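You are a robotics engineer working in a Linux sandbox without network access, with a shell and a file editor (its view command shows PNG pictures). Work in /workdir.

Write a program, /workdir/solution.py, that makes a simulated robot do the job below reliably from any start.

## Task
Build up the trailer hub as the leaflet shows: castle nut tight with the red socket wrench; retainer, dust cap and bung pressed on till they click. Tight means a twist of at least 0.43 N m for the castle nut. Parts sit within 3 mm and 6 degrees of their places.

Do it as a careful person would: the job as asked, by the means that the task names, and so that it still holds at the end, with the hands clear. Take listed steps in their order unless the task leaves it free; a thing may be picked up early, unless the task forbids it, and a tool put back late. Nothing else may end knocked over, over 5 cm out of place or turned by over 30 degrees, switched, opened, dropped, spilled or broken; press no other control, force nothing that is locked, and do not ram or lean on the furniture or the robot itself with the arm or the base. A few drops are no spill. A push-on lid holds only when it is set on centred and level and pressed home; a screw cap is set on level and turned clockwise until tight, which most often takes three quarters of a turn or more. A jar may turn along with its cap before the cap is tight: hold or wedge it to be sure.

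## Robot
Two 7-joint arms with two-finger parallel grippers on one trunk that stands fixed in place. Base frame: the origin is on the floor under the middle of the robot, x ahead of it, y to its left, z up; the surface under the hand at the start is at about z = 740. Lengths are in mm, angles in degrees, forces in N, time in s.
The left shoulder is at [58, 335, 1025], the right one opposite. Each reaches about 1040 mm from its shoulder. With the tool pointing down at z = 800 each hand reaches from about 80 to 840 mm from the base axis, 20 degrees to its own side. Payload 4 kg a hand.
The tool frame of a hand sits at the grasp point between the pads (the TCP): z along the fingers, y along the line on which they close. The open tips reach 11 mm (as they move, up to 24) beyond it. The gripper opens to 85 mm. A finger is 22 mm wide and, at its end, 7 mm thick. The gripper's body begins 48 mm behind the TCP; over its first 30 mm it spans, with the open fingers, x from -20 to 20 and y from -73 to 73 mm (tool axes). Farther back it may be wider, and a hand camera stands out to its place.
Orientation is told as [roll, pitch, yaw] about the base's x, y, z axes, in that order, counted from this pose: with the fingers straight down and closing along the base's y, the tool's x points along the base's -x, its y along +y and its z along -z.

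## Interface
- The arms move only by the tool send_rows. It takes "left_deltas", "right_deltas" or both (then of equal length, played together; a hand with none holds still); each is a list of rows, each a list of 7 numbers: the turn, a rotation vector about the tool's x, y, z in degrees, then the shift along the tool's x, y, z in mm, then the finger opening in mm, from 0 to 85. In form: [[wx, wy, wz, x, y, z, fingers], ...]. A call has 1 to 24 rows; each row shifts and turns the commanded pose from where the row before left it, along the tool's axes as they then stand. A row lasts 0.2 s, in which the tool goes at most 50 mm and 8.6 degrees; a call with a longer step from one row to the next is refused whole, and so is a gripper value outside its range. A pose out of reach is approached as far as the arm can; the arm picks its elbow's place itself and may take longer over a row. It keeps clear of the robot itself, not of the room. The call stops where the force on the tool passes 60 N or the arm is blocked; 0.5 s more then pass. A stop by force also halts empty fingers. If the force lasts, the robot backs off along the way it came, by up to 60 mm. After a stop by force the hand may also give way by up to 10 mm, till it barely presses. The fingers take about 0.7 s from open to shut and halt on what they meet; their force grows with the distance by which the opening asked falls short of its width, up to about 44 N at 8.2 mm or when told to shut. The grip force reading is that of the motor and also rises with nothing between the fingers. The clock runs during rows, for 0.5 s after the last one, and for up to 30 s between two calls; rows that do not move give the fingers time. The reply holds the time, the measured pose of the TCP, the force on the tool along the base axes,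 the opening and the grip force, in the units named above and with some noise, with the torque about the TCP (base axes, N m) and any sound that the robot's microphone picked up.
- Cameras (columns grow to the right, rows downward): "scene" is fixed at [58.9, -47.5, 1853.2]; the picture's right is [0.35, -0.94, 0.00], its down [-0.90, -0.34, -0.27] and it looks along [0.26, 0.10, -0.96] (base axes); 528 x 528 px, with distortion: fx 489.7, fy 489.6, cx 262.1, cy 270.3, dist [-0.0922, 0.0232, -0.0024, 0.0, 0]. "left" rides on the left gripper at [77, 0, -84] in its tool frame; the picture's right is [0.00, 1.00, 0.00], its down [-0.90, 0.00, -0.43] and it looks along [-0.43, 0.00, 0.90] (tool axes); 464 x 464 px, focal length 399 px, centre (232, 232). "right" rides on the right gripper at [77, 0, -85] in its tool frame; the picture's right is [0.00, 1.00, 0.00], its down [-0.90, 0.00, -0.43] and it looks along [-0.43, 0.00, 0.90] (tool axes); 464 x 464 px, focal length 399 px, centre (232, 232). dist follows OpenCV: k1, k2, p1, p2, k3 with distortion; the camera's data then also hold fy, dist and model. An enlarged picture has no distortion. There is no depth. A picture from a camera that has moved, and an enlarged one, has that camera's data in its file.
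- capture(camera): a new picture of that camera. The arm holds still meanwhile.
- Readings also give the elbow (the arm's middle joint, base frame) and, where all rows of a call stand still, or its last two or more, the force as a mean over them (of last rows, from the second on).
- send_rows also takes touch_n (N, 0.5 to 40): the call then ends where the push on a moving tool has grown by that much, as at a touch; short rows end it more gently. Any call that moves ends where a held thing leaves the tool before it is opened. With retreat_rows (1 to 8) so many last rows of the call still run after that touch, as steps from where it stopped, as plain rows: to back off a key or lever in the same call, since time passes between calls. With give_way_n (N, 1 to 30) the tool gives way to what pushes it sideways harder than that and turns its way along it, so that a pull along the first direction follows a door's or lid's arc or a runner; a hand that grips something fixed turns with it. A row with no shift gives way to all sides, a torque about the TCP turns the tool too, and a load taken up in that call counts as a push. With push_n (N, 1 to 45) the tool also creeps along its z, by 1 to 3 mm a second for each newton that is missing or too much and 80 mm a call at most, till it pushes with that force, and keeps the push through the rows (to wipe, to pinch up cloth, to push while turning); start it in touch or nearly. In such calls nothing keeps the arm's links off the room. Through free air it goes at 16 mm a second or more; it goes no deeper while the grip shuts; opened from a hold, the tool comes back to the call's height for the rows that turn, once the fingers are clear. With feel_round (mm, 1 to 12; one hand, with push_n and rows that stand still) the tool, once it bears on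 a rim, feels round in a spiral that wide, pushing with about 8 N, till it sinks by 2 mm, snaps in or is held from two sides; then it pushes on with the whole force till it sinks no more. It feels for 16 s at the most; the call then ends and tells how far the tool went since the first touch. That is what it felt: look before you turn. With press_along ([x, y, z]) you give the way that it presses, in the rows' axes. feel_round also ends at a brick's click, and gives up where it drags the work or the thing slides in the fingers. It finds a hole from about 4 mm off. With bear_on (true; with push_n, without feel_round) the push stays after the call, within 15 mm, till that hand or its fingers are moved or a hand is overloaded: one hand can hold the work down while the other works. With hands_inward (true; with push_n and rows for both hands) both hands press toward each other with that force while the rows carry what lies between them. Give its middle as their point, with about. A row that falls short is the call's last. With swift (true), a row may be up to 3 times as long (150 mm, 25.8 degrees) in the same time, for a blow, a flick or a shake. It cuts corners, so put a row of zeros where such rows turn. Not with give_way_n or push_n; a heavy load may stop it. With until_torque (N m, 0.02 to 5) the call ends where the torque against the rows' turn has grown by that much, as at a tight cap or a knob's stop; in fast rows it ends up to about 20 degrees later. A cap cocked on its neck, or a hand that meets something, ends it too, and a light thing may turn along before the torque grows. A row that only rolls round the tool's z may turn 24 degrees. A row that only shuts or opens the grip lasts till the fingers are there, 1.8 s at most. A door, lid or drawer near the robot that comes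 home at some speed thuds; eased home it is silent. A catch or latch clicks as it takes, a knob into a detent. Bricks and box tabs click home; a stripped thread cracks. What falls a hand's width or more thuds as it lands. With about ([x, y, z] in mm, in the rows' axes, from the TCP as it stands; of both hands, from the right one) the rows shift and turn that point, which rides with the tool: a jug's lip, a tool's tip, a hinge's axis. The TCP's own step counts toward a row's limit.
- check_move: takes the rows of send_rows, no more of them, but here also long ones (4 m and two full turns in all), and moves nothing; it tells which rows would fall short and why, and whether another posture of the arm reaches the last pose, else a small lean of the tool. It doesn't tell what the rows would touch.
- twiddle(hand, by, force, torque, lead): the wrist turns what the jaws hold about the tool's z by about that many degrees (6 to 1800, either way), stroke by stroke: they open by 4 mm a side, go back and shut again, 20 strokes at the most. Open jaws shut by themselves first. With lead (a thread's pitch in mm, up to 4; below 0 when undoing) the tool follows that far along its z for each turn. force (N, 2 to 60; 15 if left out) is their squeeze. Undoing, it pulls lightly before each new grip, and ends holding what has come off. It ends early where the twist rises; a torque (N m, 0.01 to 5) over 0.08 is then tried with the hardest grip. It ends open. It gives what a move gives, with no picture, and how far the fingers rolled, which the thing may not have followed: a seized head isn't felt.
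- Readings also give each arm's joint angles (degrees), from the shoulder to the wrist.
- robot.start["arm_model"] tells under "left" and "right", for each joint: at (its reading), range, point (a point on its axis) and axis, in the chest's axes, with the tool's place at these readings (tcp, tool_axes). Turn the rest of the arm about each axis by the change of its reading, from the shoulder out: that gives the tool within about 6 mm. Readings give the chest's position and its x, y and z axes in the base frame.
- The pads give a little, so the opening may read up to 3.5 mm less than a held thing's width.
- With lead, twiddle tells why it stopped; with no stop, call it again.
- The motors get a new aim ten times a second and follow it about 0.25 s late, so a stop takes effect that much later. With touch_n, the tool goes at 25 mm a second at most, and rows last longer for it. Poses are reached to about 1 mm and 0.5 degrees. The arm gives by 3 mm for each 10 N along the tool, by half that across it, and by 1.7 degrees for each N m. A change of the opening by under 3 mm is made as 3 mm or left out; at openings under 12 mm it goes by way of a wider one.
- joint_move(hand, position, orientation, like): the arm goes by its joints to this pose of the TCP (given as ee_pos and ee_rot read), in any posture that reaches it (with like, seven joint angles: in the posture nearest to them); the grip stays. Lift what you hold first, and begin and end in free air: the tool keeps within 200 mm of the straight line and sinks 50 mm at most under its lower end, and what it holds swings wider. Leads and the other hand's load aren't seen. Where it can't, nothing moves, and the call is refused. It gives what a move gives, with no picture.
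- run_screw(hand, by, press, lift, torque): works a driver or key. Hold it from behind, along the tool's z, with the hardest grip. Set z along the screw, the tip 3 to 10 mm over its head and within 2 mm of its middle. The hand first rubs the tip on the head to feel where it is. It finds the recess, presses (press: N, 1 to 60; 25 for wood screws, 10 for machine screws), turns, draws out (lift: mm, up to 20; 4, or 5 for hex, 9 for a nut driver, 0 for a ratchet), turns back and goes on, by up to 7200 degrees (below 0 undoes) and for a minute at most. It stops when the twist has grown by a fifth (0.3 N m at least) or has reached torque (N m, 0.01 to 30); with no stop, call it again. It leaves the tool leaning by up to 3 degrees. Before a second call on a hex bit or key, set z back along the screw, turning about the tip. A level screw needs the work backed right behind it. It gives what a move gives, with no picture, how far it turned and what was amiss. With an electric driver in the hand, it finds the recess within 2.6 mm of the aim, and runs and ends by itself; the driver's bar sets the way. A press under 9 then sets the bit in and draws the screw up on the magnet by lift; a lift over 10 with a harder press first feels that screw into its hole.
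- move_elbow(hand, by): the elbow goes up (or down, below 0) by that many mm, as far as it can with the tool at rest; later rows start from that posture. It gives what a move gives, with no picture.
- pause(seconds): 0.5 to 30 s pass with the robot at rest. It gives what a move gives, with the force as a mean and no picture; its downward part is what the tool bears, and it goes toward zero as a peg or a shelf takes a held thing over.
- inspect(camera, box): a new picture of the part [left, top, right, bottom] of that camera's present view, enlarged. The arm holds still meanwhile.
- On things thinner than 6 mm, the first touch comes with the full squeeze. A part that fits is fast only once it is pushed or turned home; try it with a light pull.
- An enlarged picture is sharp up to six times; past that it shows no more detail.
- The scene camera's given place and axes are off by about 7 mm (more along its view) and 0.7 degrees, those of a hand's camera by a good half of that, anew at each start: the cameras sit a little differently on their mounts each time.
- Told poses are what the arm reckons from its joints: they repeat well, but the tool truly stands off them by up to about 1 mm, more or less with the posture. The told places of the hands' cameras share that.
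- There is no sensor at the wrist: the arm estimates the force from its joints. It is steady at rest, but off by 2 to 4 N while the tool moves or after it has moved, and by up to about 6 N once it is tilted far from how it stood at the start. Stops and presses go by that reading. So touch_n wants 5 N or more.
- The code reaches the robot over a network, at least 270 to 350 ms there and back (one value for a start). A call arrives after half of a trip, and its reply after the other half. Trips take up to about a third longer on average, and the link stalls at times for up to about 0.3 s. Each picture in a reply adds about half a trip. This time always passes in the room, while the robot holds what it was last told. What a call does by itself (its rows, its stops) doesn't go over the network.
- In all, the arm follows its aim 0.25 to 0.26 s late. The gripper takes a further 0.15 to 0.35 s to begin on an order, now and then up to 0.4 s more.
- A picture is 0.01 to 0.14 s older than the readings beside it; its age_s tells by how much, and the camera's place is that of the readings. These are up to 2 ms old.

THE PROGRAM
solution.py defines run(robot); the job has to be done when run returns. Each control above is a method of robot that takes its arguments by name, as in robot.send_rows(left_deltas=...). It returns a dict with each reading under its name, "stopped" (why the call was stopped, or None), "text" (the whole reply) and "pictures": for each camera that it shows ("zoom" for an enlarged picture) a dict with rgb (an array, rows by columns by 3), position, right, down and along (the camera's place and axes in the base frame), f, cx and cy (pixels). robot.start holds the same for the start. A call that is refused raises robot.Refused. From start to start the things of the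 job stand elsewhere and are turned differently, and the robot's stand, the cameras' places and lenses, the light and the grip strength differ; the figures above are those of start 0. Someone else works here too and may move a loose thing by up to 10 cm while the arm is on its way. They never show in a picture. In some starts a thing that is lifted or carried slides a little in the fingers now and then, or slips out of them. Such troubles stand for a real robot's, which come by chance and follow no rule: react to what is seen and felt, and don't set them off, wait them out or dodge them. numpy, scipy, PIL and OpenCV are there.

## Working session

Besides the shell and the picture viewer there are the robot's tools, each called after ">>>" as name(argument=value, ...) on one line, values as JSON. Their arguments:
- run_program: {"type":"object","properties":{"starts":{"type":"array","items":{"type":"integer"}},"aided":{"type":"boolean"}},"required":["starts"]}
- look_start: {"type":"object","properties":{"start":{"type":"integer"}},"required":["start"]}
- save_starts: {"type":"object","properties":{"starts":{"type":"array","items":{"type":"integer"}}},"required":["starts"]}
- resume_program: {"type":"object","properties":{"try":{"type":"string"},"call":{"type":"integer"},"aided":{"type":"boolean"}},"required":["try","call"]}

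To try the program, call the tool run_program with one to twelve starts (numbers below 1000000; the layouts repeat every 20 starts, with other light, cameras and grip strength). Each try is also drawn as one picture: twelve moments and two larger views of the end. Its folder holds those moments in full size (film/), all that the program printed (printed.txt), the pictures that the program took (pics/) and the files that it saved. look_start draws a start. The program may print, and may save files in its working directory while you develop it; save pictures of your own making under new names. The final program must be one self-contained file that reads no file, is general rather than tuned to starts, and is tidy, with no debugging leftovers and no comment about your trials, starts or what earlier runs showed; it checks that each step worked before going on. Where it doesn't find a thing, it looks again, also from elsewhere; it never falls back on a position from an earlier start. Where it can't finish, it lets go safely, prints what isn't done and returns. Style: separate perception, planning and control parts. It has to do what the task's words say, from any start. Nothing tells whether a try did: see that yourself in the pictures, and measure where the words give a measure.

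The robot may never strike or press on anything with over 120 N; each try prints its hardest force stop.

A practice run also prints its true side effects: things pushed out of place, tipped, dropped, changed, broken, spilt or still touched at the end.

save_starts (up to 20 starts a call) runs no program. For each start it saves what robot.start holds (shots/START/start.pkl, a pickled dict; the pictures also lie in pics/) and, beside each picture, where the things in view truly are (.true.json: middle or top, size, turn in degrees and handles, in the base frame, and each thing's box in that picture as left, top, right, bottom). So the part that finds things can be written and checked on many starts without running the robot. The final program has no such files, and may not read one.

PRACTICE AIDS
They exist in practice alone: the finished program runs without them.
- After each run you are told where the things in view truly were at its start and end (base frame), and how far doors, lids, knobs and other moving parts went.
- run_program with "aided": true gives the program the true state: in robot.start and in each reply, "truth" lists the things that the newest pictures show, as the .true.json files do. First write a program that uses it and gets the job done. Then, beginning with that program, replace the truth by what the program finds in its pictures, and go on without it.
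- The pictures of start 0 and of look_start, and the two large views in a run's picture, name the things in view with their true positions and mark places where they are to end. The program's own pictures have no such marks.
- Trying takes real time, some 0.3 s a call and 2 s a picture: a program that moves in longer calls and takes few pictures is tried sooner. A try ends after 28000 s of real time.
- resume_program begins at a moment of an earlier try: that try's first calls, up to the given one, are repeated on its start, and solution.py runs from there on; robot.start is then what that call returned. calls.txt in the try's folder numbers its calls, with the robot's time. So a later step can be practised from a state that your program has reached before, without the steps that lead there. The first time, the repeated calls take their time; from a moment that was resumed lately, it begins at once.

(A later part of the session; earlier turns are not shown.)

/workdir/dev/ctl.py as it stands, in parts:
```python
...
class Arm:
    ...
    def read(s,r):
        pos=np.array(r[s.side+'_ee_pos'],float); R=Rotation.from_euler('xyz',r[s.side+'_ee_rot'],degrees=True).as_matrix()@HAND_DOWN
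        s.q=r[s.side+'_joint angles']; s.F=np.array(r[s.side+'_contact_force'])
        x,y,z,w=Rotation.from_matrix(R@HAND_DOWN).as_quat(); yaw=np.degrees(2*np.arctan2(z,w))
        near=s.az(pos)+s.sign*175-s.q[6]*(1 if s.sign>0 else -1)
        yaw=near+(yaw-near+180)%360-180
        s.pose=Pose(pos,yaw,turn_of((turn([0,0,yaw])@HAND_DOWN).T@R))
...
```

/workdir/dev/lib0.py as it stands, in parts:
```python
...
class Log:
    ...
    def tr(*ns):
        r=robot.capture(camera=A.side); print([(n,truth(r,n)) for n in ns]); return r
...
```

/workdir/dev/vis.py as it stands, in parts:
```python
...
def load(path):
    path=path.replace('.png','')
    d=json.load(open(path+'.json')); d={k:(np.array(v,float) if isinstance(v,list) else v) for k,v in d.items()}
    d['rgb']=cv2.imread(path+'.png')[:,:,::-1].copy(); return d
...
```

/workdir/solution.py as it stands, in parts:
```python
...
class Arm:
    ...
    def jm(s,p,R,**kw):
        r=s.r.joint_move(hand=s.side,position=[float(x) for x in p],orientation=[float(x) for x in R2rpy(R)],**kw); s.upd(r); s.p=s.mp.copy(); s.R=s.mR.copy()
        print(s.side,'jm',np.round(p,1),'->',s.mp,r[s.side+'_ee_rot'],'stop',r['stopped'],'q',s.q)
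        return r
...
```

```bash
mkdir -p /workdir/src && cd /workdir/src && cat > a_head.py <<'E'
"""Build up a trailer hub on its spindle with a two-armed robot.

The file has five parts: the things of the job, perception, planning, control, and the job itself.
Lengths are in mm, angles in degrees, forces in N and twists in N m. Places are in the base frame.
"""
from dataclasses import dataclass, field, replace
from functools import cached_property

import cv2
import numpy as np
from scipy import ndimage
from scipy.optimize import least_squares
from scipy.spatial.transform import Rotation

TABLE_Z = 740.0
UP = np.array([0.0, 0.0, 1.0])


def vec(*values):
    return np.array(values, float)


def turn(rotation_vector):
    return Rotation.from_rotvec(rotation_vector, degrees=True).as_matrix()


def turn_of(matrix):
    return Rotation.from_matrix(matrix).as_rotvec(degrees=True)


def heading(angle):
    """The level unit vector that points at this angle from the x axis."""
    return vec(np.cos(np.radians(angle)), np.sin(np.radians(angle)), 0)


def bearing_of(vector):
    return float(np.degrees(np.arctan2(vector[1], vector[0])))


def wrap(angle, period=360.0):
    return (angle + period / 2) % period - period / 2


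def apart(a, b):
    """The distance of two places, seen from above."""
    return float(np.hypot(a[0] - b[0], a[1] - b[1]))


def at_height(place, z):
    return vec(place[0], place[1], z)


def unit(vectors):
    return vectors / np.linalg.norm(vectors, axis=-1, keepdims=True)


def grid(*axes):
    """Every combination of the values along the given axes, one to a row."""
    return np.stack(np.meshgrid(*axes, indexing="ij"), -1).reshape(-1, len(axes)).astype(float)


def span(half, step):
    count = int(round(half / step))
    return np.arange(-count, count + 1) * step


E
cat > b_things.py <<'E'
# ======================================================================================
# The things of the job
# ======================================================================================
# An outline lists points on a thing's edges, from the middle of its foot. A row holds the point,
# the edge's direction there and, where the edge is the side of a round rod, the rod's signed radius.

def ring(radius, z, centre=(0, 0), count=48, start=0.0, end=360.0):
    angles = np.radians(start + (end - start) * (np.arange(count) + 0.5) / count)
    cos, sin, zero = np.cos(angles), np.sin(angles), np.zeros(count)
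    return np.stack([centre[0] + radius * cos, centre[1] + radius * sin, zero + z,
                     -sin, cos, zero, zero], 1)


def line(start, end, count, radius=0.0):
    points = np.linspace(start, end, count)
    along = np.tile(unit(points[-1] - points[0]), (count, 1))
    return np.column_stack([points, along, np.full(count, radius)])


def rod(start, end, count, radius):
    return np.vstack([line(start, end, count, radius), line(start, end, count, -radius)])


def around(outline, times):
    """The outline, repeated evenly about the upright axis."""
    turns = [turn(UP * 360 * i / times) for i in range(times)]
    return np.vstack([np.column_stack([outline[:, :3] @ t.T, outline[:, 3:6] @ t.T, outline[:, 6]])
                      for t in turns])


@dataclass(frozen=True, eq=False)
class Kind:
    """What one thing looks like, and how it is held and fitted. Heights count from a foot."""
    name: str
    height: float
    bulk: tuple              # (radius, height) of the upright cylinders that enclose it
    outline: np.ndarray
    zones: tuple             # (inner radius, outer radius, materials, least share) as seen from above
    period: float = 0.0      # the turn after which it looks the same; 0 for a round thing
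    stand: float = 0.0       # how far over the table it is laid out
    width: float = 0.0       # between the pads
    squeeze: float = 0.0     # the opening to ask for, to hold it
    tips: float = 0.0        # how high the finger tips grasp it
    seat: float = 0.0        # its place on the spindle, over the table
    entry: float = 0.0       # it is well onto the spindle once it is this low
    press_opening: float = None   # the opening with which the finger tips bear on its top
    clicks: bool = False


SEAL = Kind("grease seal", 8, ((25, 8),), np.vstack([ring(17.06, 8), ring(24.5, 8)]),
            ((0, 14, "table", 0.6), (18, 23.5, "brown", 0.8), (28, 33, "table", 0.6)),
            width=49, squeeze=45.5, tips=1.5, seat=50.5, entry=85)
LARGE_BEARING = Kind("large bearing", 15, ((22, 15),), np.vstack([ring(13.35, 15), ring(17.04, 15)]),
                     ((0, 10, "table dark black", 0.7), (13.7, 16.7, "steel wood", 0.7),
                      (27, 32, "table", 0.6)),
                     width=42.8, tips=1.5, seat=58.5, entry=85, press_opening=28)
HUB = Kind("hub casting", 70, ((28, 70), (58, 60), (66, 33)),
           np.vstack([ring(23.4, 70), ring(27.7, 70), around(ring(5, 60, (50.7, 0), 14), 4)]),
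           ((22, 42, "blue", 0.7), (90, 100, "table", 0.4)), period=90,
           width=56.4, tips=45, seat=50, entry=60)
SMALL_BEARING = Kind("small bearing", 15, ((20, 15),), np.vstack([ring(11.27, 15), ring(18.56, 15)]),
                     ((0, 8, "table dark black", 0.7), (12, 18, "steel", 0.8), (25, 30, "table", 0.6)),
                     width=38.8, tips=8, seat=100, entry=120, press_opening=19)
WASHER = Kind("spindle washer", 4, ((17, 4),), np.vstack([ring(9.11, 4), ring(16.19, 4)]),
              ((10, 15.5, "steel", 0.8), (19, 26, "wood", 0.8)),
              stand=18, width=31.9, tips=0.7, seat=115, entry=128)
NUT = Kind("castle nut", 14, ((14, 14),),
           around(np.vstack([line((12, -4.5, 14), (12, 4.5, 14), 9), ring(8.2, 14, (0, 0), 5, -12, 12)]), 6),
           ((8.5, 12, "gold", 0.6), (20, 25, "table", 0.6)), period=60,
           width=24, tips=6, seat=119.5, entry=133)
WRENCH = Kind("red socket wrench", 78, ((18, 78),),
              np.vstack([ring(11, 78), around(rod((16, 0, 68), (56, 0, 68), 14, 8), 2)]),
              ((0, 9, "steel wood dark table", 0.9), (14, 28, "red", 0.2), (40, 56, "red", 0.09)), period=180,
              width=35.5, tips=18, seat=120, entry=124)
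RETAINER = Kind("nut retainer", 12, ((17.5, 12),), np.vstack([ring(5.3, 12, count=32), ring(16.94, 12)]),
                ((6.5, 16, "dark", 0.8), (22, 27, "table", 0.6)),
                width=33.3, tips=2, seat=125, entry=133, press_opening=14, clicks=True)
CAP = Kind("dust cap", 38, ((25, 38),), np.vstack([ring(8.83, 37), ring(19.5, 38)]),
           ((0, 7, "table dark black", 0.7), (10.5, 18.5, "steel", 0.8), (32, 38, "table", 0.5)),
           width=43.7, tips=14, seat=116, entry=122, press_opening=19, clicks=True)
BUNG = Kind("rubber bung", 14, ((13, 14),), np.vstack([ring(11.9, 14), ring(12.92, 13)]),
            ((0, 11.5, "red", 0.9), (17, 22, "table", 0.75)),
            width=25.5, squeeze=22.5, tips=7.5, seat=149, entry=156, press_opening=0, clicks=True)
SPINDLE = Kind("spindle", 143, ((9, 143), (23, 50), (99, 16)),
               around(np.vstack([ring(9.4, 11.2, (54, 54), 24), line((70, -62, 10), (70, 62, 10), 12)]), 4),
               ((28, 62, "dark black", 0.8), (102, 112, "table", 0.5)), period=90)
SPINDLE_TIP = ring(3.5, SPINDLE.height, count=24)

PARTS = (SEAL, LARGE_BEARING, HUB, SMALL_BEARING, WASHER, NUT, RETAINER, CAP, BUNG)
LOOSE = PARTS + (WRENCH,)


@dataclass(frozen=True)
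class Thing:
    """A thing as it was seen: the middle of its foot, its axes, and how well it matched (0 to 1)."""
    kind: Kind
    pos: np.ndarray
    rot: np.ndarray = field(default_factory=lambda: np.eye(3))
    match: float = 0.0

    @property
    def yaw(self):
        return bearing_of(self.rot[:, 0])

    @property
    def tilt(self):
        return float(np.degrees(np.arccos(np.clip(self.rot[2, 2], -1, 1))))

    @property
    def top(self):
        return self.pos + self.rot[:, 2] * self.kind.height

    def moved(self, shift=(0, 0, 0), rotation=(0, 0, 0)):
        """Shifted along the frame's axes, and turned about its own axes through its top."""
        rot = self.rot @ turn(rotation)
        return replace(self, pos=self.top + shift - rot[:, 2] * self.kind.height, rot=rot)


E
cat > c_see.py <<'E'
# ======================================================================================
# Perception
# ======================================================================================

# Colours as (log red/green, log blue/green, log green), counted from the table's colour.
SWATCHES = {
    "table": ((0, 0, 0.15), (0, 0, -0.25), (-0.02, 0, -0.65), (0, 0.06, -1.0)),
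    "steel": ((0.14, 0.22, 0.65), (0.14, 0.22, 0.3), (0.15, 0.2, 0), (0.24, 0.14, 0), (0.24, 0.14, 0.4)),
    "dark": ((0.13, 0.24, -0.3), (0.13, 0.24, -0.85), (0.18, 0.16, -0.7)),
    "black": ((0.1, 0.2, -1.6), (0.2, 0.05, -1.4), (0.15, 0.2, -2.3)),
    "brown": ((0.45, 0.05, -0.4), (0.5, 0.05, -0.8), (0.65, 0.05, -0.7)),
    "red": ((1.17, 0.1, -0.5), (1.17, 0.1, -1.2)),
    "blue": ((-0.05, 0.43, -0.1), (-0.08, 0.45, -0.6), (-0.08, 0.45, -1.2)),
    "wood": ((0.28, -0.06, 0.35), (0.3, -0.08, 0)),
    "gold": ((0.2, -0.3, 0.55), (0.35, -0.6, 0.3), (0.45, -0.7, -0.3), (0.25, -0.5, -0.9)),
}
COLOUR_WEIGHTS = vec(1, 1, 0.25)
TABLE_HUE = vec(-0.16, -0.21)
WORK_AREA = (vec(150, -660), vec(950, 660))
GOOD_MATCH = 0.6


class View:
    """One picture with its camera; `correction` shifts and turns the camera along its own axes."""

    def __init__(self, picture, correction=np.zeros(6)):
        self.rgb = np.asarray(picture["rgb"])
        self.focal = picture["f"]
        self.centre = vec(picture["cx"], picture["cy"]) - 0.5
        self.told_pos = np.asarray(picture["position"], float)
        self.told_rot = np.stack([picture["right"], picture["down"], picture["along"]], 1)
        self.correct(correction)

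    def correct(self, correction):
        self.pos = self.told_pos + self.told_rot @ correction[:3]
        self.rot = self.told_rot @ turn(correction[3:])

    def project(self, points):
        local = (points - self.pos) @ self.rot
        return self.centre + self.focal * local[..., :2] / np.maximum(local[..., 2:], 1.0)

    def pixels_per_mm(self, point):
        return self.focal / max((point - self.pos) @ self.rot[:, 2], 1.0)

    def shows(self, pixels, margin=3):
        size = vec(*self.rgb.shape[1::-1])
        return np.all((pixels >= margin) & (pixels <= size - 1 - margin), axis=-1)

    def from_above(self, image, z, step):
        """`image` laid onto the level z over the work area: rows along x, columns along y."""
        low, high = WORK_AREA
        camera = np.array([[self.focal, 0, self.centre[0]], [0, self.focal, self.centre[1]], [0, 0, 1]])
        plane = np.stack([vec(0, step, 0), vec(step, 0, 0), vec(*low, z) - self.pos], 1)
        size = tuple(int(n) for n in (high - low)[::-1] / step)
        return cv2.warpPerspective(image, camera @ self.rot.T @ plane, size,
                                   flags=cv2.INTER_LINEAR | cv2.WARP_INVERSE_MAP)

    @cached_property
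    def logs(self):
        return cv2.GaussianBlur(np.log(self.rgb.astype(np.float32) + 8), (0, 0), 0.7)

    @cached_property
    def materials(self):
        """For each material a mask of the pixels whose colour is nearest to it."""
        red, green, blue = cv2.split(self.logs)
        colours = np.dstack([red - green, blue - green, green])
        sample, hue = colours[::4, ::4].reshape(-1, 3), TABLE_HUE
        brightness = np.median(sample[:, 2])
        for width in (0.18, 0.12, 0.08, 0.06):
            near = sample[np.linalg.norm(sample[:, :2] - hue, axis=1) < width]
            if len(near) > 100:
                hue, brightness = np.median(near[:, :2], axis=0), np.median(near[:, 2])
        colours = ((colours - vec(*hue, brightness)) * COLOUR_WEIGHTS).astype(np.float32)
        misfits = [np.min([np.square(colours - np.float32(COLOUR_WEIGHTS * swatch)) @ np.ones(3, np.float32)
                           for swatch in swatches], axis=0) for swatches in SWATCHES.values()]
        nearest = np.argmin(misfits, axis=0)
        return {name: (nearest == i).astype(np.float32) for i, name in enumerate(SWATCHES)}

    @cached_property
    def shades(self):
        """The picture on a scale on which grain is about as strong in the dark as in the light."""
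        return cv2.GaussianBlur(np.sqrt(self.rgb.astype(np.float32) + 4), (0, 0), 0.8)

    def gradients(self, blur):
        image = cv2.GaussianBlur(self.shades, (0, 0), blur) if blur else self.shades
        return [cv2.Sobel(image, cv2.CV_32F, dx, 1 - dx, scale=1 / 8) for dx in (1, 0)]

    @cached_property
    def grain(self):
        """The slope that noise alone gives."""
        across, down = self.gradients(0)
        return max(float(np.percentile(np.sqrt((across ** 2 + down ** 2).sum(2)), 35)), 0.01)

    def edge_field(self, blur):
        """Edge directions as doubled angles, near unit length at a clear edge."""
        across, down = self.gradients(blur)
        xx, yy, xy = (across * across).sum(2), (down * down).sum(2), (across * down).sum(2)
        return np.dstack([xx - yy, 2 * xy]) / (xx + yy + (5 * self.grain) ** 2)[..., None]


def trace(view, outline, thing):
    """An outline's points and directions in the base frame, for a thing as `view` sees it."""
    points = thing.pos + outline[:, :3] @ thing.rot.T
    along = outline[:, 3:6] @ thing.rot.T
    return points + outline[:, 6:] * unit(np.cross(along, points - view.pos)), along


def normals_in(view, points, along):
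    return unit(view.project(points + 0.1 * along) - view.project(points))[:, ::-1] * (1, -1)


def search(view, outline, guess, shifts, rotations, step):
    """The best of the given shifts and turns of `guess`, judged by the edges under its outline."""
    edges = view.edge_field(max(0.0, 0.5 * step * view.pixels_per_mm(guess.top) - 0.5))
    last = np.array(edges.shape[1::-1]) - 1
    best = replace(guess, match=-1.0)
    for rotation in rotations:
        turned = guess.moved(rotation=rotation)
        points, along = trace(view, outline, turned)
        x, y = normals_in(view, points, along).T
        pixels = view.project(points + shifts[:, None])
        column, row = np.moveaxis(np.clip(np.rint(pixels).astype(int), 0, last), -1, 0)
        agreement = (edges[row, column] * np.stack([x * x - y * y, 2 * x * y], 1)).sum(-1)
        scores = (agreement * view.shows(pixels)).mean(1)
        if scores.max() > best.match:
            best = replace(turned.moved(shifts[scores.argmax()]), match=float(scores.max()))
    return best


def nearest_edges(view, outline, thing, reach):
    """For each point of the outline: the nearest clear edge across it, its normal, and whether one is there."""
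    points, along = trace(view, outline, thing)
    pixels, normals = view.project(points), normals_in(view, points, along)
    offsets = span(reach + 1, 0.25)
    probes = (pixels[:, None] + normals[:, None] * offsets[:, None]).astype(np.float32)
    profiles = cv2.remap(view.shades, probes[..., 0], probes[..., 1], cv2.INTER_CUBIC)
    slopes = np.linalg.norm(profiles[:, 4:] - profiles[:, :-4], axis=2)
    peaks = slopes * (slopes >= ndimage.maximum_filter1d(slopes, 5, axis=1))
    peaks[:, [0, -1]] = 0
    offsets = offsets[2:-2]
    choice = (np.sqrt(peaks) * np.exp(-(offsets / reach) ** 2)).argmax(1)
    found = (peaks[np.arange(len(pixels)), choice] > 3 * view.grain) & view.shows(pixels)
    return pixels + normals * offsets[choice, None], normals, found


def misfit(view, outline, thing, edges):
    targets, normals, found = edges
    return ((view.project(trace(view, outline, thing)[0]) - targets) * normals).sum(1)[found]


def match_of(view, outline, thing):
    """The share of the outline that lies on edges of the picture."""
    slack = max(0.8, 0.3 * view.pixels_per_mm(thing.top))
    errors = misfit(view, outline, thing, nearest_edges(view, outline, thing, 2 * slack))
    return float((np.abs(errors) < slack).sum() / len(outline))


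def refine(view, outline, guess, free):
    """Fit an outline to the picture. `free` names what may change: shifts xyz, turns XYZ."""
    chosen = ["xyzXYZ".index(letter) for letter in free]

    def changed(thing, values):
        change = np.zeros(6)
        change[chosen] = values
        return thing.moved(change[:3], change[3:])

    thing, scale = guess, view.pixels_per_mm(guess.top)
    for reach in (1.2, 0.8, 0.6, 0.5):
        edges = nearest_edges(view, outline, thing, max(1.5, reach * scale))
        if edges[2].sum() < 0.2 * len(outline):
            return replace(thing, match=0.0)
        solved = least_squares(lambda v: np.r_[misfit(view, outline, changed(thing, v), edges), 0.1 * v],
                               np.zeros(len(chosen)), loss="cauchy", f_scale=max(0.5, 0.12 * scale))
        thing = changed(thing, solved.x)
    return replace(thing, match=match_of(view, outline, thing))


def yaw_choices(kind, step=6.0):
    return np.outer(np.arange(0, kind.period or 1, step), UP)


def locate(view, guess, half):
    """Fit a thing that stands upright within `half` of the guess."""
    kind = guess.kind
    size = np.hypot(*kind.outline[:, :2].T).max()
    coarse = 2.5 if size > 30 else 1.0
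    thing = search(view, kind.outline, guess, grid(span(half, coarse), span(half, coarse), [0]),
                   yaw_choices(kind, np.degrees(1.3 * coarse / size)), coarse)
    if size > 30:
        thing = search(view, kind.outline, thing, grid(span(3, 0.75), span(3, 0.75), [0]),
                       np.outer(span(3, 1), UP), 0.75)
    return refine(view, kind.outline, thing, "xyZ" if kind.period else "xy")


def colour_peaks(view, kind, foot_z, count=3):
    """The places whose colours look most like the kind, with a score from 0 to 1."""
    step = 1.5 if kind.zones[-1][1] < 45 else 3.0
    z = foot_z + kind.outline[0, 2]
    score = 1.0
    for inner, outer, materials, share in kind.zones:
        mask = sum(view.materials[name] for name in materials.split())
        radii = np.hypot(*np.meshgrid(span(outer, step), span(outer, step)))
        kernel = ((radii >= inner) & (radii <= outer)).astype(np.float32)
        covered = cv2.filter2D(view.from_above(mask, z, step), -1, kernel / kernel.sum())
        score = score * np.clip(covered / share, 0, 1)
    score = cv2.GaussianBlur(score, (0, 0), 1.0)
    peaks = []
    for _ in range(count):
        _, value, _, (column, row) = cv2.minMaxLoc(score)
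        if value < 0.2:
            break
        plateau = ndimage.label(score > 0.9 * value)[0]
        middle = ndimage.center_of_mass(plateau == plateau[row, column])
        peaks.append((vec(*(WORK_AREA[0] + step * vec(*middle)), foot_z), value))
        cv2.circle(score, (column, row), int(kind.zones[-1][1] / step), 0, -1)
    return peaks


def spot(view, kinds):
    """Everything in a wide view that looks like one of the kinds, best first."""
    things = []
    for kind in kinds:
        for pos, colour in colour_peaks(view, kind, TABLE_Z + kind.stand):
            thing = locate(view, Thing(kind, pos), 20 if kind.period >= 90 else 4)
            things.append(replace(thing, match=thing.match * np.sqrt(colour)))
    return sorted(things, key=lambda thing: -thing.match)


E
cat > /workdir/dev/build.sh <<'E'
#!/bin/bash
# build.sh [extra dev file]
cd /workdir; cat src/[a-z]_*.py > /tmp/sol.py
if [ -n "$1" ]; then cat /tmp/sol.py "$@" > solution.py; else cp /tmp/sol.py solution.py; fi
python3 -m py_compile solution.py
E
chmod +x /workdir/dev/build.sh; cd /workdir; cat src/[a-z]_*.py > /tmp/sol.py
cat > dev/t_spot.py <<'E'
import sys,pickle,glob,time; sys.path.insert(0,'/tmp')
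from sol import *
np.set_printoptions(precision=1,suppress=True,linewidth=200)
import collections
good=collections.defaultdict(list); bad=collections.defaultdict(list)
for f in sorted(glob.glob('/workdir/runs/021_*/log.pkl')):
    d=pickle.load(open(f,'rb')); T=dict(d['T']); T['spindle']={'centre':[*d['S'],0]}
    best={}
    t0=time.time()
    for l in d['log']:
        if l['tag']!='survey': continue
        v=View(l['pic'])
        for t in spot(v,LOOSE+(SPINDLE,)):
            n=t.kind.name
            if n in T and apart(t.pos,T[n]['centre'])<12: best[n]=max(best.get(n,0),t.match)
            else:
                o=[m for m in T if apart(t.pos,T[m]['centre'])<20]
                bad[n].append((round(t.match,2),o[0][:8] if o else str(t.pos[:2]),f.split('start')[1][:3]))
    for n in T:
        if 'leaf' not in n: good[n].append(round(best.get(n,0),2))
    print(f,time.time()-t0)
for n in good: print(n,[float(x) for x in good[n]],'\n    ',[(float(a),b,c) for a,b,c in sorted(bad[n])[::-1][:5]])
E
python3 dev/t_spot.py
```

```text
/workdir/runs/021_start100/log.pkl 7.6767377853393555
/workdir/runs/021_start121/log.pkl 7.20871376991272
/workdir/runs/021_start142/log.pkl 7.160972356796265
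/workdir/runs/021_start163/log.pkl 7.285358667373657
/workdir/runs/021_start185/log.pkl 7.312063217163086
/workdir/runs/021_start207/log.pkl 7.233630895614624
/workdir/runs/021_start228/log.pkl 7.051407098770142
/workdir/runs/021_start249/log.pkl 6.545480012893677
/workdir/runs/021_start271/log.pkl 7.023687124252319
/workdir/runs/021_start292/log.pkl 6.268601655960083
/workdir/runs/021_start314/log.pkl 7.456960439682007
/workdir/runs/021_start338/log.pkl 7.501840829849243
grease seal [0.75, 0.89, 0.89, 0.81, 0.65, 0.91, 0.77, 0.94, 0.86, 0.77, 0.67, 0.54] 
     [(0.17, 'grease s', '249'), (0.1, '[546.3  97.8]', '249'), (0.1, '[345.8 -42.5]', '207'), (0.09, '[323.7 505.1]', '338'), (0.09, '[308.  -20.1]', '207')]
large bearing [0.72, 0.55, 0.0, 0.57, 0.0, 0.76, 0.48, 0.77, 0.54, 0.41, 0.55, 0.69] 
     [(0.6, 'dust cap', '121'), (0.55, 'small be', '228'), (0.54, 'dust cap', '121'), (0.53, 'dust cap', '228'), (0.52, '[ 628.2 -140.1]', '142')]
hub casting [0.89, 0.99, 0.97, 0.97, 0.96, 0.97, 0.91, 0.97, 0.82, 0.94, 1.0, 1.0] 
     [(0.43, '[400.7 280.6]', '100'), (0.34, '[478.9 213.7]', '163'), (0.31, '[501.9 343.3]', '338'), (0.31, '[479. 208.]', '185'), (0.3, '[685.7  51.4]', '314')]
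small bearing [0.67, 0.8, 0.0, 0.59, 0.57, 1.0, 0.9, 0.67, 0.95, 0.46, 0.88, 0.0] 
     [(0.93, 'large be', '292'), (0.78, 'large be', '163'), (0.74, 'large be', '228'), (0.74, 'large be', '163'), (0.72, 'large be', '249')]
spindle washer [1.0, 1.0, 1.0, 1.0, 1.0, 1.0, 1.0, 1.0, 1.0, 1.0, 1.0, 1.0] 
     [(0.32, 'large be', '292'), (0.31, 'large be', '249'), (0.3, 'large be', '314'), (0.3, 'large be', '249'), (0.28, '[433.2 620. ]', '249')]
castle nut [0.29, 0.99, 0.99, 0.93, 1.0, 1.0, 1.0, 0.99, 1.0, 1.0, 1.0, 1.0] 
     [(0.5, '[427.8 630.6]', '338'), (0.46, '[ 413.4 -627. ]', '185'), (0.43, '[820.  634.6]', '207'), (0.43, '[ 784.3 -629.5]', '142'), (0.42, '[ 799.  -642.7]', '121')]
nut retainer [0.8, 1.0, 0.0, 0.87, 0.99, 0.87, 0.97, 0.99, 0.99, 0.94, 0.95, 0.92] 
     [(0.57, '[540.3   9.2]', '207'), (0.55, '[ 587.8 -150.6]', '249'), (0.54, '[586.3 -99.9]', '228'), (0.54, '[585.   12.2]', '228'), (0.52, '[588.3 -41. ]', '249')]
dust cap [0.79, 1.0, 0.0, 0.96, 0.0, 1.0, 0.9, 1.0, 0.89, 0.95, 0.99, 0.0] 
     [(0.78, 'small be', '292'), (0.78, 'small be', '207'), (0.71, 'small be', '271'), (0.71, 'small be', '163'), (0.7, 'small be', '207')]
rubber bung [0.82, 0.89, 0.87, 0.84, 0.94, 0.82, 0.83, 0.81, 0.93, 0.9, 0.91, 0.86] 
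     [(0.79, 'rubber b', '121'), (0.57, 'red sock', '185'), (0.56, 'red sock', '271'), (0.53, '[ 476.5 -457.9]', '228'), (0.52, 'red sock', '314')]
red socket wrench [0.65, 0.67, 0.65, 0.58, 0.66, 0.63, 0.69, 0.65, 0.59, 0.61, 0.54, 0.63] 
     [(0.61, 'red sock', '121'), (0.19, '[574.1 -75.2]', '100'), (0.19, '[ 572.  -317.5]', '271'), (0.19, '[ 508.8 -217.7]', '142'), (0.19, '[ 501.6 -301.3]', '314')]
spindle [0.84, 0.96, 0.92, 0.82, 0.65, 0.94, 0.98, 0.85, 0.99, 0.74, 0.99, 0.91] 
     [(0.33, '[404.6 158.6]', '338'), (0.31, '[ 375.2 -206.9]', '121'), (0.3, '[371.6 -83.8]', '338'), (0.3, '[ 402.5 -136.4]', '207'), (0.28, '[445.8  93.4]', '185')]
```

```bash
cd /workdir; ls src; cat > dev/t_mat.py <<'E'
import sys,pickle,glob,time; sys.path.insert(0,'/tmp')
from sol import *
COL=dict(table=(0,120,0),steel=(230,230,230),dark=(90,90,110),black=(0,0,0),brown=(130,70,40),red=(255,0,0),blue=(40,80,255),wood=(230,180,120),gold=(255,220,0))
names=sys.argv[1:]
rows=[]
for n in names:
    a=[];b=[]
    for f in sorted(glob.glob('/workdir/runs/021_*/log.pkl')):
        d=pickle.load(open(f,'rb')); t=[v for k,v in d['T'].items() if n in k][0]; c=vec(*t['centre'])
        vs=[View(l['pic']) for l in d['log'] if l['tag']=='survey']
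        v=min(vs,key=lambda v:np.linalg.norm(v.project(c)-232)); u=v.project(c)
        m=sum(v.materials[k][...,None]*np.array(COL[k]) for k in COL).astype(np.uint8)
        for im,o in ((v.rgb,a),(m,b)):
            o.append(cv2.resize(cv2.getRectSubPix(np.ascontiguousarray(im),(65,65),tuple(map(float,u))),(130,130),interpolation=cv2.INTER_CUBIC))
    rows+=[np.hstack(a),np.hstack(b)]
cv2.imwrite('/tmp/m.png',np.vstack(rows)[:,:,::-1])
E
python3 dev/t_mat.py large small cap retainer seal castle
```

```text
a_head.py
b_things.py
c_see.py
```

View /tmp/m.png

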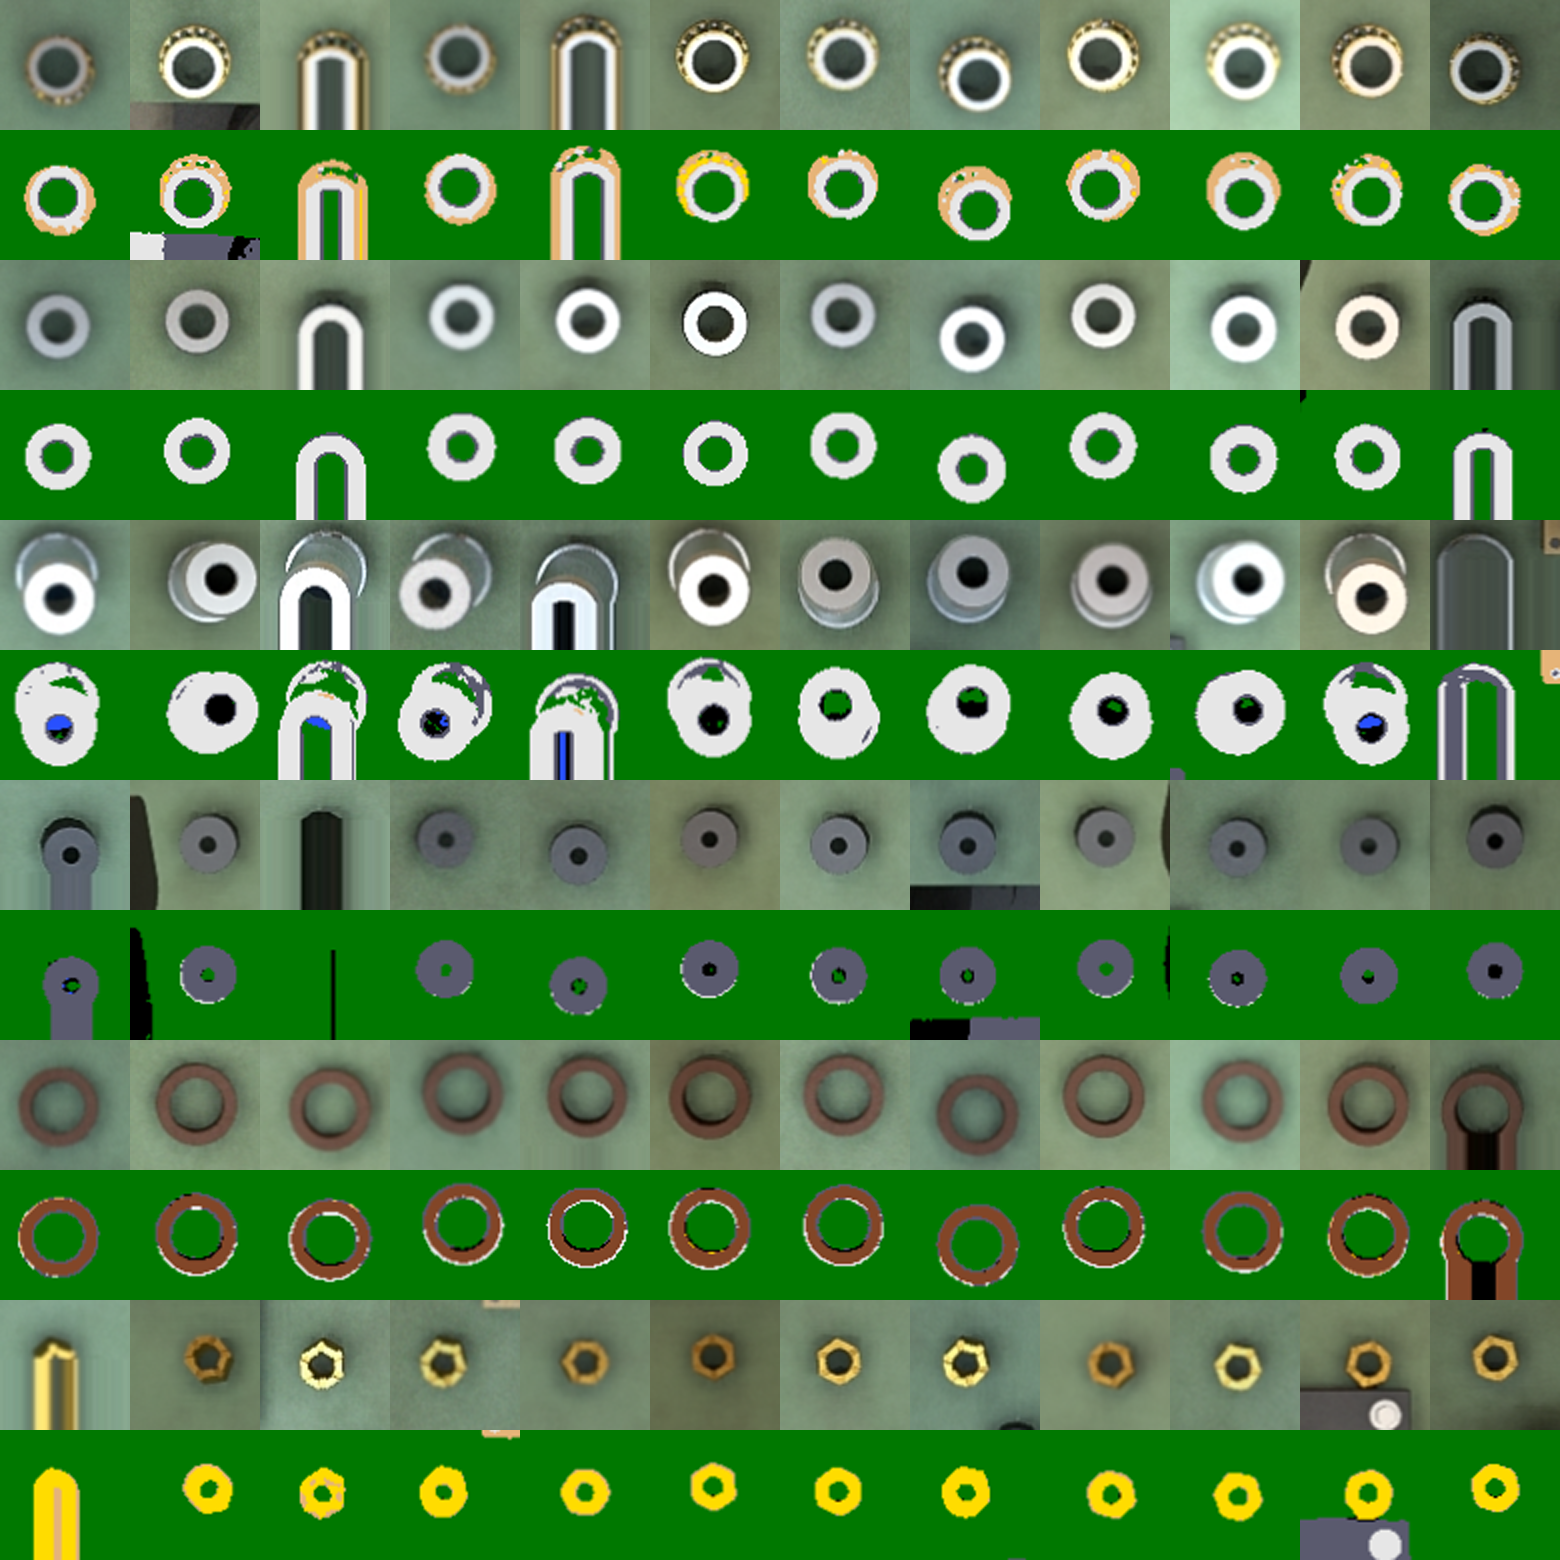

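```bash
cd /workdir; python3 - <<'E'
import re
p='src/b_things.py'; s=open(p).read()
s=s.replace('''((0, 10, "table dark black", 0.7), (13.7, 16.7, "steel wood", 0.7),
                      (27, 32, "table", 0.6)),''','''((0, 11.5, "table dark", 0.85), (14, 16.5, "steel wood", 0.8),
                      (18, 21.5, "wood gold", 0.4), (27, 32, "table", 0.6)),''')
s=s.replace('''((0, 8, "table dark black", 0.7), (12, 18, "steel", 0.8), (25, 30, "table", 0.6)),''','''((0, 9.5, "table", 0.8), (12, 14, "steel", 0.85), (14, 17.5, "steel", 0.9),
                      (21, 26, "table", 0.75)),''')
s=s.replace('''((0, 7, "table dark black", 0.7), (10.5, 18.5, "steel", 0.8), (32, 38, "table", 0.5)),''','''((0, 6.5, "table dark black blue", 0.8), (9.5, 12, "steel", 0.9), (12, 18.5, "steel", 0.9),
            (21, 25, "steel dark", 0.2), (32, 38, "table", 0.5)),''')
s=s.replace('((6.5, 16, "dark", 0.8), (22, 27, "table", 0.6)),','((6.5, 16, "dark", 0.9), (20, 25, "table", 0.75)),')
s=s.replace('((8.5, 12, "gold", 0.6), (20, 25, "table", 0.6)),','((8.5, 12, "gold", 0.7), (17, 22, "table", 0.75)),')
open(p,'w').write(s)
p='src/c_see.py'; s=open(p).read()
s=s.replace("score = score * np.clip(covered / share, 0, 1)","score = score * np.clip(2 * covered / share - 1, 0, 1)")
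s=s.replace("match=thing.match * np.sqrt(colour)","match=np.sqrt(thing.match) * colour")
open(p,'w').write(s)
E
cat src/[a-z]_*.py > /tmp/sol.py; python3 dev/t_spot.py | tail -22
cat > dev/t_close.py <<'E'
import sys,pickle,glob,time; sys.path.insert(0,'/tmp')
from sol import *
import collections
np.set_printoptions(precision=1,suppress=True,linewidth=200)
K={k.name:k for k in LOOSE}
res=collections.defaultdict(list); tiles=collections.defaultdict(list)
def draw(v,o,t,size=200):
    im=v.rgb.copy()
    for u in v.project(trace(v,o,t)[0]): cv2.circle(im,(int(round(u[0])),int(round(u[1]))),2,(255,0,255),-1)
    return cv2.resize(im,(size,size),interpolation=cv2.INTER_AREA)
for f in sorted(glob.glob('/workdir/runs/021_*/log.pkl')):
    d=pickle.load(open(f,'rb')); T=d['T']
    for l in d['log']:
        if l['tag']!='close': continue
        k=K[l['name']]; v=View(l['pic']); tr=T[k.name]; g=Thing(k,vec(*tr['centre'][:2],TABLE_Z+k.stand))
        t=locate(v,g,12); t3=refine(v,k.outline,t,'xyz'+('Z' if k.period else ''))
        oth=max((locate(v,Thing(o,at_height(g.pos,TABLE_Z+o.stand)),12).match,o.name[:5]) for o in (LARGE_BEARING,SMALL_BEARING,CAP,RETAINER) if o is not k)
        res[k.name].append('%.2f/%.2f(%+.0f%s) %.2f%s'%(t.match,t3.match,t3.pos[2]-t.pos[2],' y%+.0f'%wrap(t.yaw-tr['yaw'],k.period) if k.period else '',*oth))
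        tiles[k.name].append(draw(v,k.outline,t3,130))
for n in res: print(n,*res[n],sep=' | ')
cv2.imwrite('/tmp/m.png',np.vstack([np.hstack((t+[t[0]*0]*12)[:12]) for t in tiles.values()])[:,:,::-1])
E
python3 dev/t_close.py
```

```text
grease seal [0.82, 0.9, 0.89, 0.84, 0.75, 0.92, 0.82, 0.93, 0.86, 0.82, 0.82, 0.49] 
     []
large bearing [0.79, 0.68, 0.0, 0.62, 0.0, 0.76, 0.58, 0.81, 0.68, 0.58, 0.67, 0.81] 
     []
hub casting [0.94, 1.0, 0.97, 0.99, 0.98, 0.99, 0.95, 0.98, 0.9, 0.96, 1.0, 1.0] 
     [(0.63, '[400.5 280.6]', '100'), (0.53, '[478.8 213.7]', '163'), (0.36, '[477.1 209.4]', '185'), (0.28, 'hub cast', '338')]
small bearing [0.67, 0.82, 0.0, 0.45, 0.46, 0.95, 0.89, 0.67, 0.91, 0.51, 0.85, 0.0] 
     [(0.54, 'large be', '228'), (0.52, 'large be', '292'), (0.49, 'large be', '163'), (0.43, 'large be', '249'), (0.42, 'large be', '314')]
spindle washer [1.0, 1.0, 0.99, 1.0, 1.0, 1.0, 1.0, 1.0, 1.0, 1.0, 0.99, 0.99] 
     []
castle nut [0.0, 0.98, 0.98, 0.94, 1.0, 0.99, 1.0, 0.98, 1.0, 1.0, 0.99, 1.0] 
     []
nut retainer [0.77, 0.99, 0.0, 0.92, 0.99, 0.92, 0.97, 0.98, 0.97, 0.96, 0.98, 0.95] 
     [(0.19, '[586.3 -99.9]', '228'), (0.19, '[584.9  12.2]', '228'), (0.19, '[ 538.2 -108.2]', '207'), (0.18, '[636.9  98.9]', '121'), (0.18, '[588.3 -41. ]', '249')]
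dust cap [0.91, 0.82, 0.0, 0.91, 0.0, 0.86, 0.8, 0.8, 0.88, 0.88, 0.88, 0.0] 
     [(0.23, 'small be', '163'), (0.23, '[ 637.3 -149.6]', '142')]
rubber bung [0.92, 0.9, 0.91, 0.87, 0.94, 0.89, 0.93, 0.89, 0.94, 0.9, 0.93, 0.91] 
     [(0.87, 'rubber b', '121'), (0.45, '[ 737.  -304.3]', '121'), (0.45, '[ 565.5 -360.2]', '185'), (0.45, '[ 463.6 -388.4]', '228'), (0.44, '[ 526.7 -137.2]', '100')]
red socket wrench [0.54, 0.59, 0.53, 0.32, 0.58, 0.48, 0.6, 0.53, 0.32, 0.33, 0.35, 0.41] 
     [(0.46, 'red sock', '121')]
spindle [0.9, 0.98, 0.95, 0.91, 0.83, 0.97, 0.99, 0.94, 1.0, 0.87, 0.99, 0.95] 
     [(0.56, '[404.6 158.5]', '338'), (0.42, '[ 408.2 -653.1]', '121'), (0.4, '[382.  649.5]', '207'), (0.4, '[ 372.7 -206.8]', '121'), (0.38, '[459.7 141.5]', '314')]
grease seal | 0.53/0.96(-6) 0.51large | 0.91/0.97(+0) 0.61nut r | 0.93/0.92(-0) 0.65nut r | 0.60/1.00(-5) 0.57small | 0.48/0.53(-2) 0.59large | 0.90/0.92(-1) 0.74nut r | 0.77/0.99(-2) 0.54large | 0.78/0.96(+2) 0.60nut r | 1.00/1.00(+0) 0.69nut r | 0.97/0.96(-0) 0.53small | 0.53/0.96(-3) 0.57small | 0.81/0.94(-2) 0.52large
large bearing | 0.62/0.99(-5) 0.66nut r | 0.99/0.99(-0) 0.51small | 0.84/0.98(+2) 0.58dust  | 0.67/1.00(-4) 0.68dust  | 0.61/0.56(-0) 0.66nut r | 0.97/1.00(+2) 0.61small | 0.79/0.99(-3) 0.66nut r | 0.94/0.99(+2) 0.60dust  | 1.00/1.00(-0) 0.50nut r | 1.00/1.00(+1) 0.54small | 0.73/1.00(-3) 0.82nut r | 1.00/1.00(-2) 0.58dust 
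hub casting | 0.39/0.99(-5 y-45) 0.50nut r | 0.76/0.91(+1 y+45) 0.70nut r | 0.50/0.99(+3 y+45) 0.49nut r | 0.45/0.97(-4 y-45) 0.55nut r | 0.34/0.99(-7 y+44) 0.47nut r | 0.50/0.91(+4 y-44) 0.72nut r | 0.68/0.85(-2 y-44) 0.46nut r | 0.45/0.89(+3 y-44) 0.61nut r | 0.84/0.94(+1 y-45) 0.51nut r | 0.81/0.88(+1 y-45) 0.59nut r | 0.65/0.91(-2 y+45) 0.50nut r | 0.82/0.89(-1 y+44) 0.51dust 
small bearing | 0.56/0.99(-5) 0.69dust  | 0.98/0.98(+0) 0.48dust  | 0.62/1.00(+3) 0.45dust  | 0.61/1.00(-5) 0.54dust  | 0.50/1.00(-7) 0.55dust  | 1.00/1.00(+2) 0.55dust  | 0.89/0.98(-2) 0.38dust  | 0.85/1.00(+3) 0.51dust  | 0.99/0.99(+0) 0.54dust  | 1.00/1.00(+0) 0.55dust  | 0.67/1.00(-3) 0.58dust  | 1.00/1.00(-2) 0.50dust 
dust cap | 0.54/0.99(-4) 0.32large | 0.50/1.00(+4) 0.35nut r | 1.00/1.00(+1) 0.50small | 1.00/1.00(+0) 0.41small | 0.34/1.00(+10) 0.41nut r | 0.84/1.00(-2) 0.47nut r | 1.00/1.00(+1) 0.39nut r | 0.54/1.00(+4) 0.49small | 1.00/1.00(+1) 0.34nut r | 1.00/1.00(+2) 0.35small | 1.00/1.00(-2) 0.38nut r | 1.00/1.00(-0) 0.48small
spindle washer | 0.80/1.00(+3) 0.50large | 0.74/1.00(+3) 0.50large | 1.00/1.00(+0) 0.60nut r | 1.00/1.00(+0) 0.60nut r | 0.60/1.00(+9) 0.56dust  | 0.89/1.00(-3) 0.45small | 1.00/1.00(+1) 0.61nut r | 0.67/1.00(+4) 0.50large | 1.00/1.00(-0) 0.60nut r | 1.00/1.00(+2) 0.50large | 0.98/1.00(+3) 0.50large | 1.00/1.00(-1) 0.61nut r
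castle nut | 0.82/1.00(+4 y-0) 0.46large | 1.00/1.00(+2 y+1) 0.39nut r | 0.98/0.99(+1 y-1) 0.41nut r | 1.00/1.00(+1 y-0) 0.42large | 0.64/1.00(-6 y-5) 0.52large | 1.00/1.00(-2 y+1) 0.53nut r | 1.00/1.00(+1 y+0) 0.39large | 0.76/1.00(+5 y+4) 0.47small | 0.99/1.00(+1 y+0) 0.51nut r | 0.81/1.00(+3 y+3) 0.47large | 1.00/1.00(-1 y+1) 0.47large | 1.00/0.99(+1 y-1) 0.40large
nut retainer | 1.00/1.00(+1) 0.36large | 1.00/1.00(+1) 0.40small | 1.00/1.00(-2) 0.31large | 0.97/0.97(-0) 0.43large | 0.60/1.00(+6) 0.50large | 0.85/1.00(-6) 0.39large | 1.00/1.00(-1) 0.34small | 1.00/1.00(+1) 0.35small | 1.00/1.00(-1) 0.36dust  | 1.00/1.00(-2) 0.38small | 0.94/0.99(+3) 0.50large | 0.86/1.00(-3) 0.38large
rubber bung | 0.90/0.97(+2) 0.44large | 0.77/0.99(+3) 0.50large | 0.96/0.96(+1) 0.43large | 0.85/0.86(+0) 0.46large | 0.54/0.51(+2) 0.62large | 0.72/0.99(-4) 0.46large | 1.00/1.00(+0) 0.44large | 0.79/0.99(+3) 0.43large | 0.98/0.98(+1) 0.47large | 0.92/0.93(+2) 0.38large | 0.74/0.97(+3) 0.57large | 0.95/0.96(-1) 0.45large
red socket wrench | 0.68/0.67(+2 y-2) 0.36nut r | 0.46/0.66(+4 y-1) 0.53nut r | 0.64/0.67(+1 y-1) 0.36large | 0.64/0.62(+2 y+2) 0.33nut r | 0.48/0.47(-0 y-0) 0.41large | 0.60/0.62(-2 y-3) 0.40dust  | 0.63/0.63(+1 y-1) 0.44large | 0.46/0.62(+4 y-1) 0.50small | 0.65/0.70(+1 y-1) 0.36small | 0.65/0.62(+3 y+1) 0.39nut r | 0.50/0.62(+4 y+2) 0.41nut r | 0.61/0.61(+1 y-2) 0.42dust 
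```

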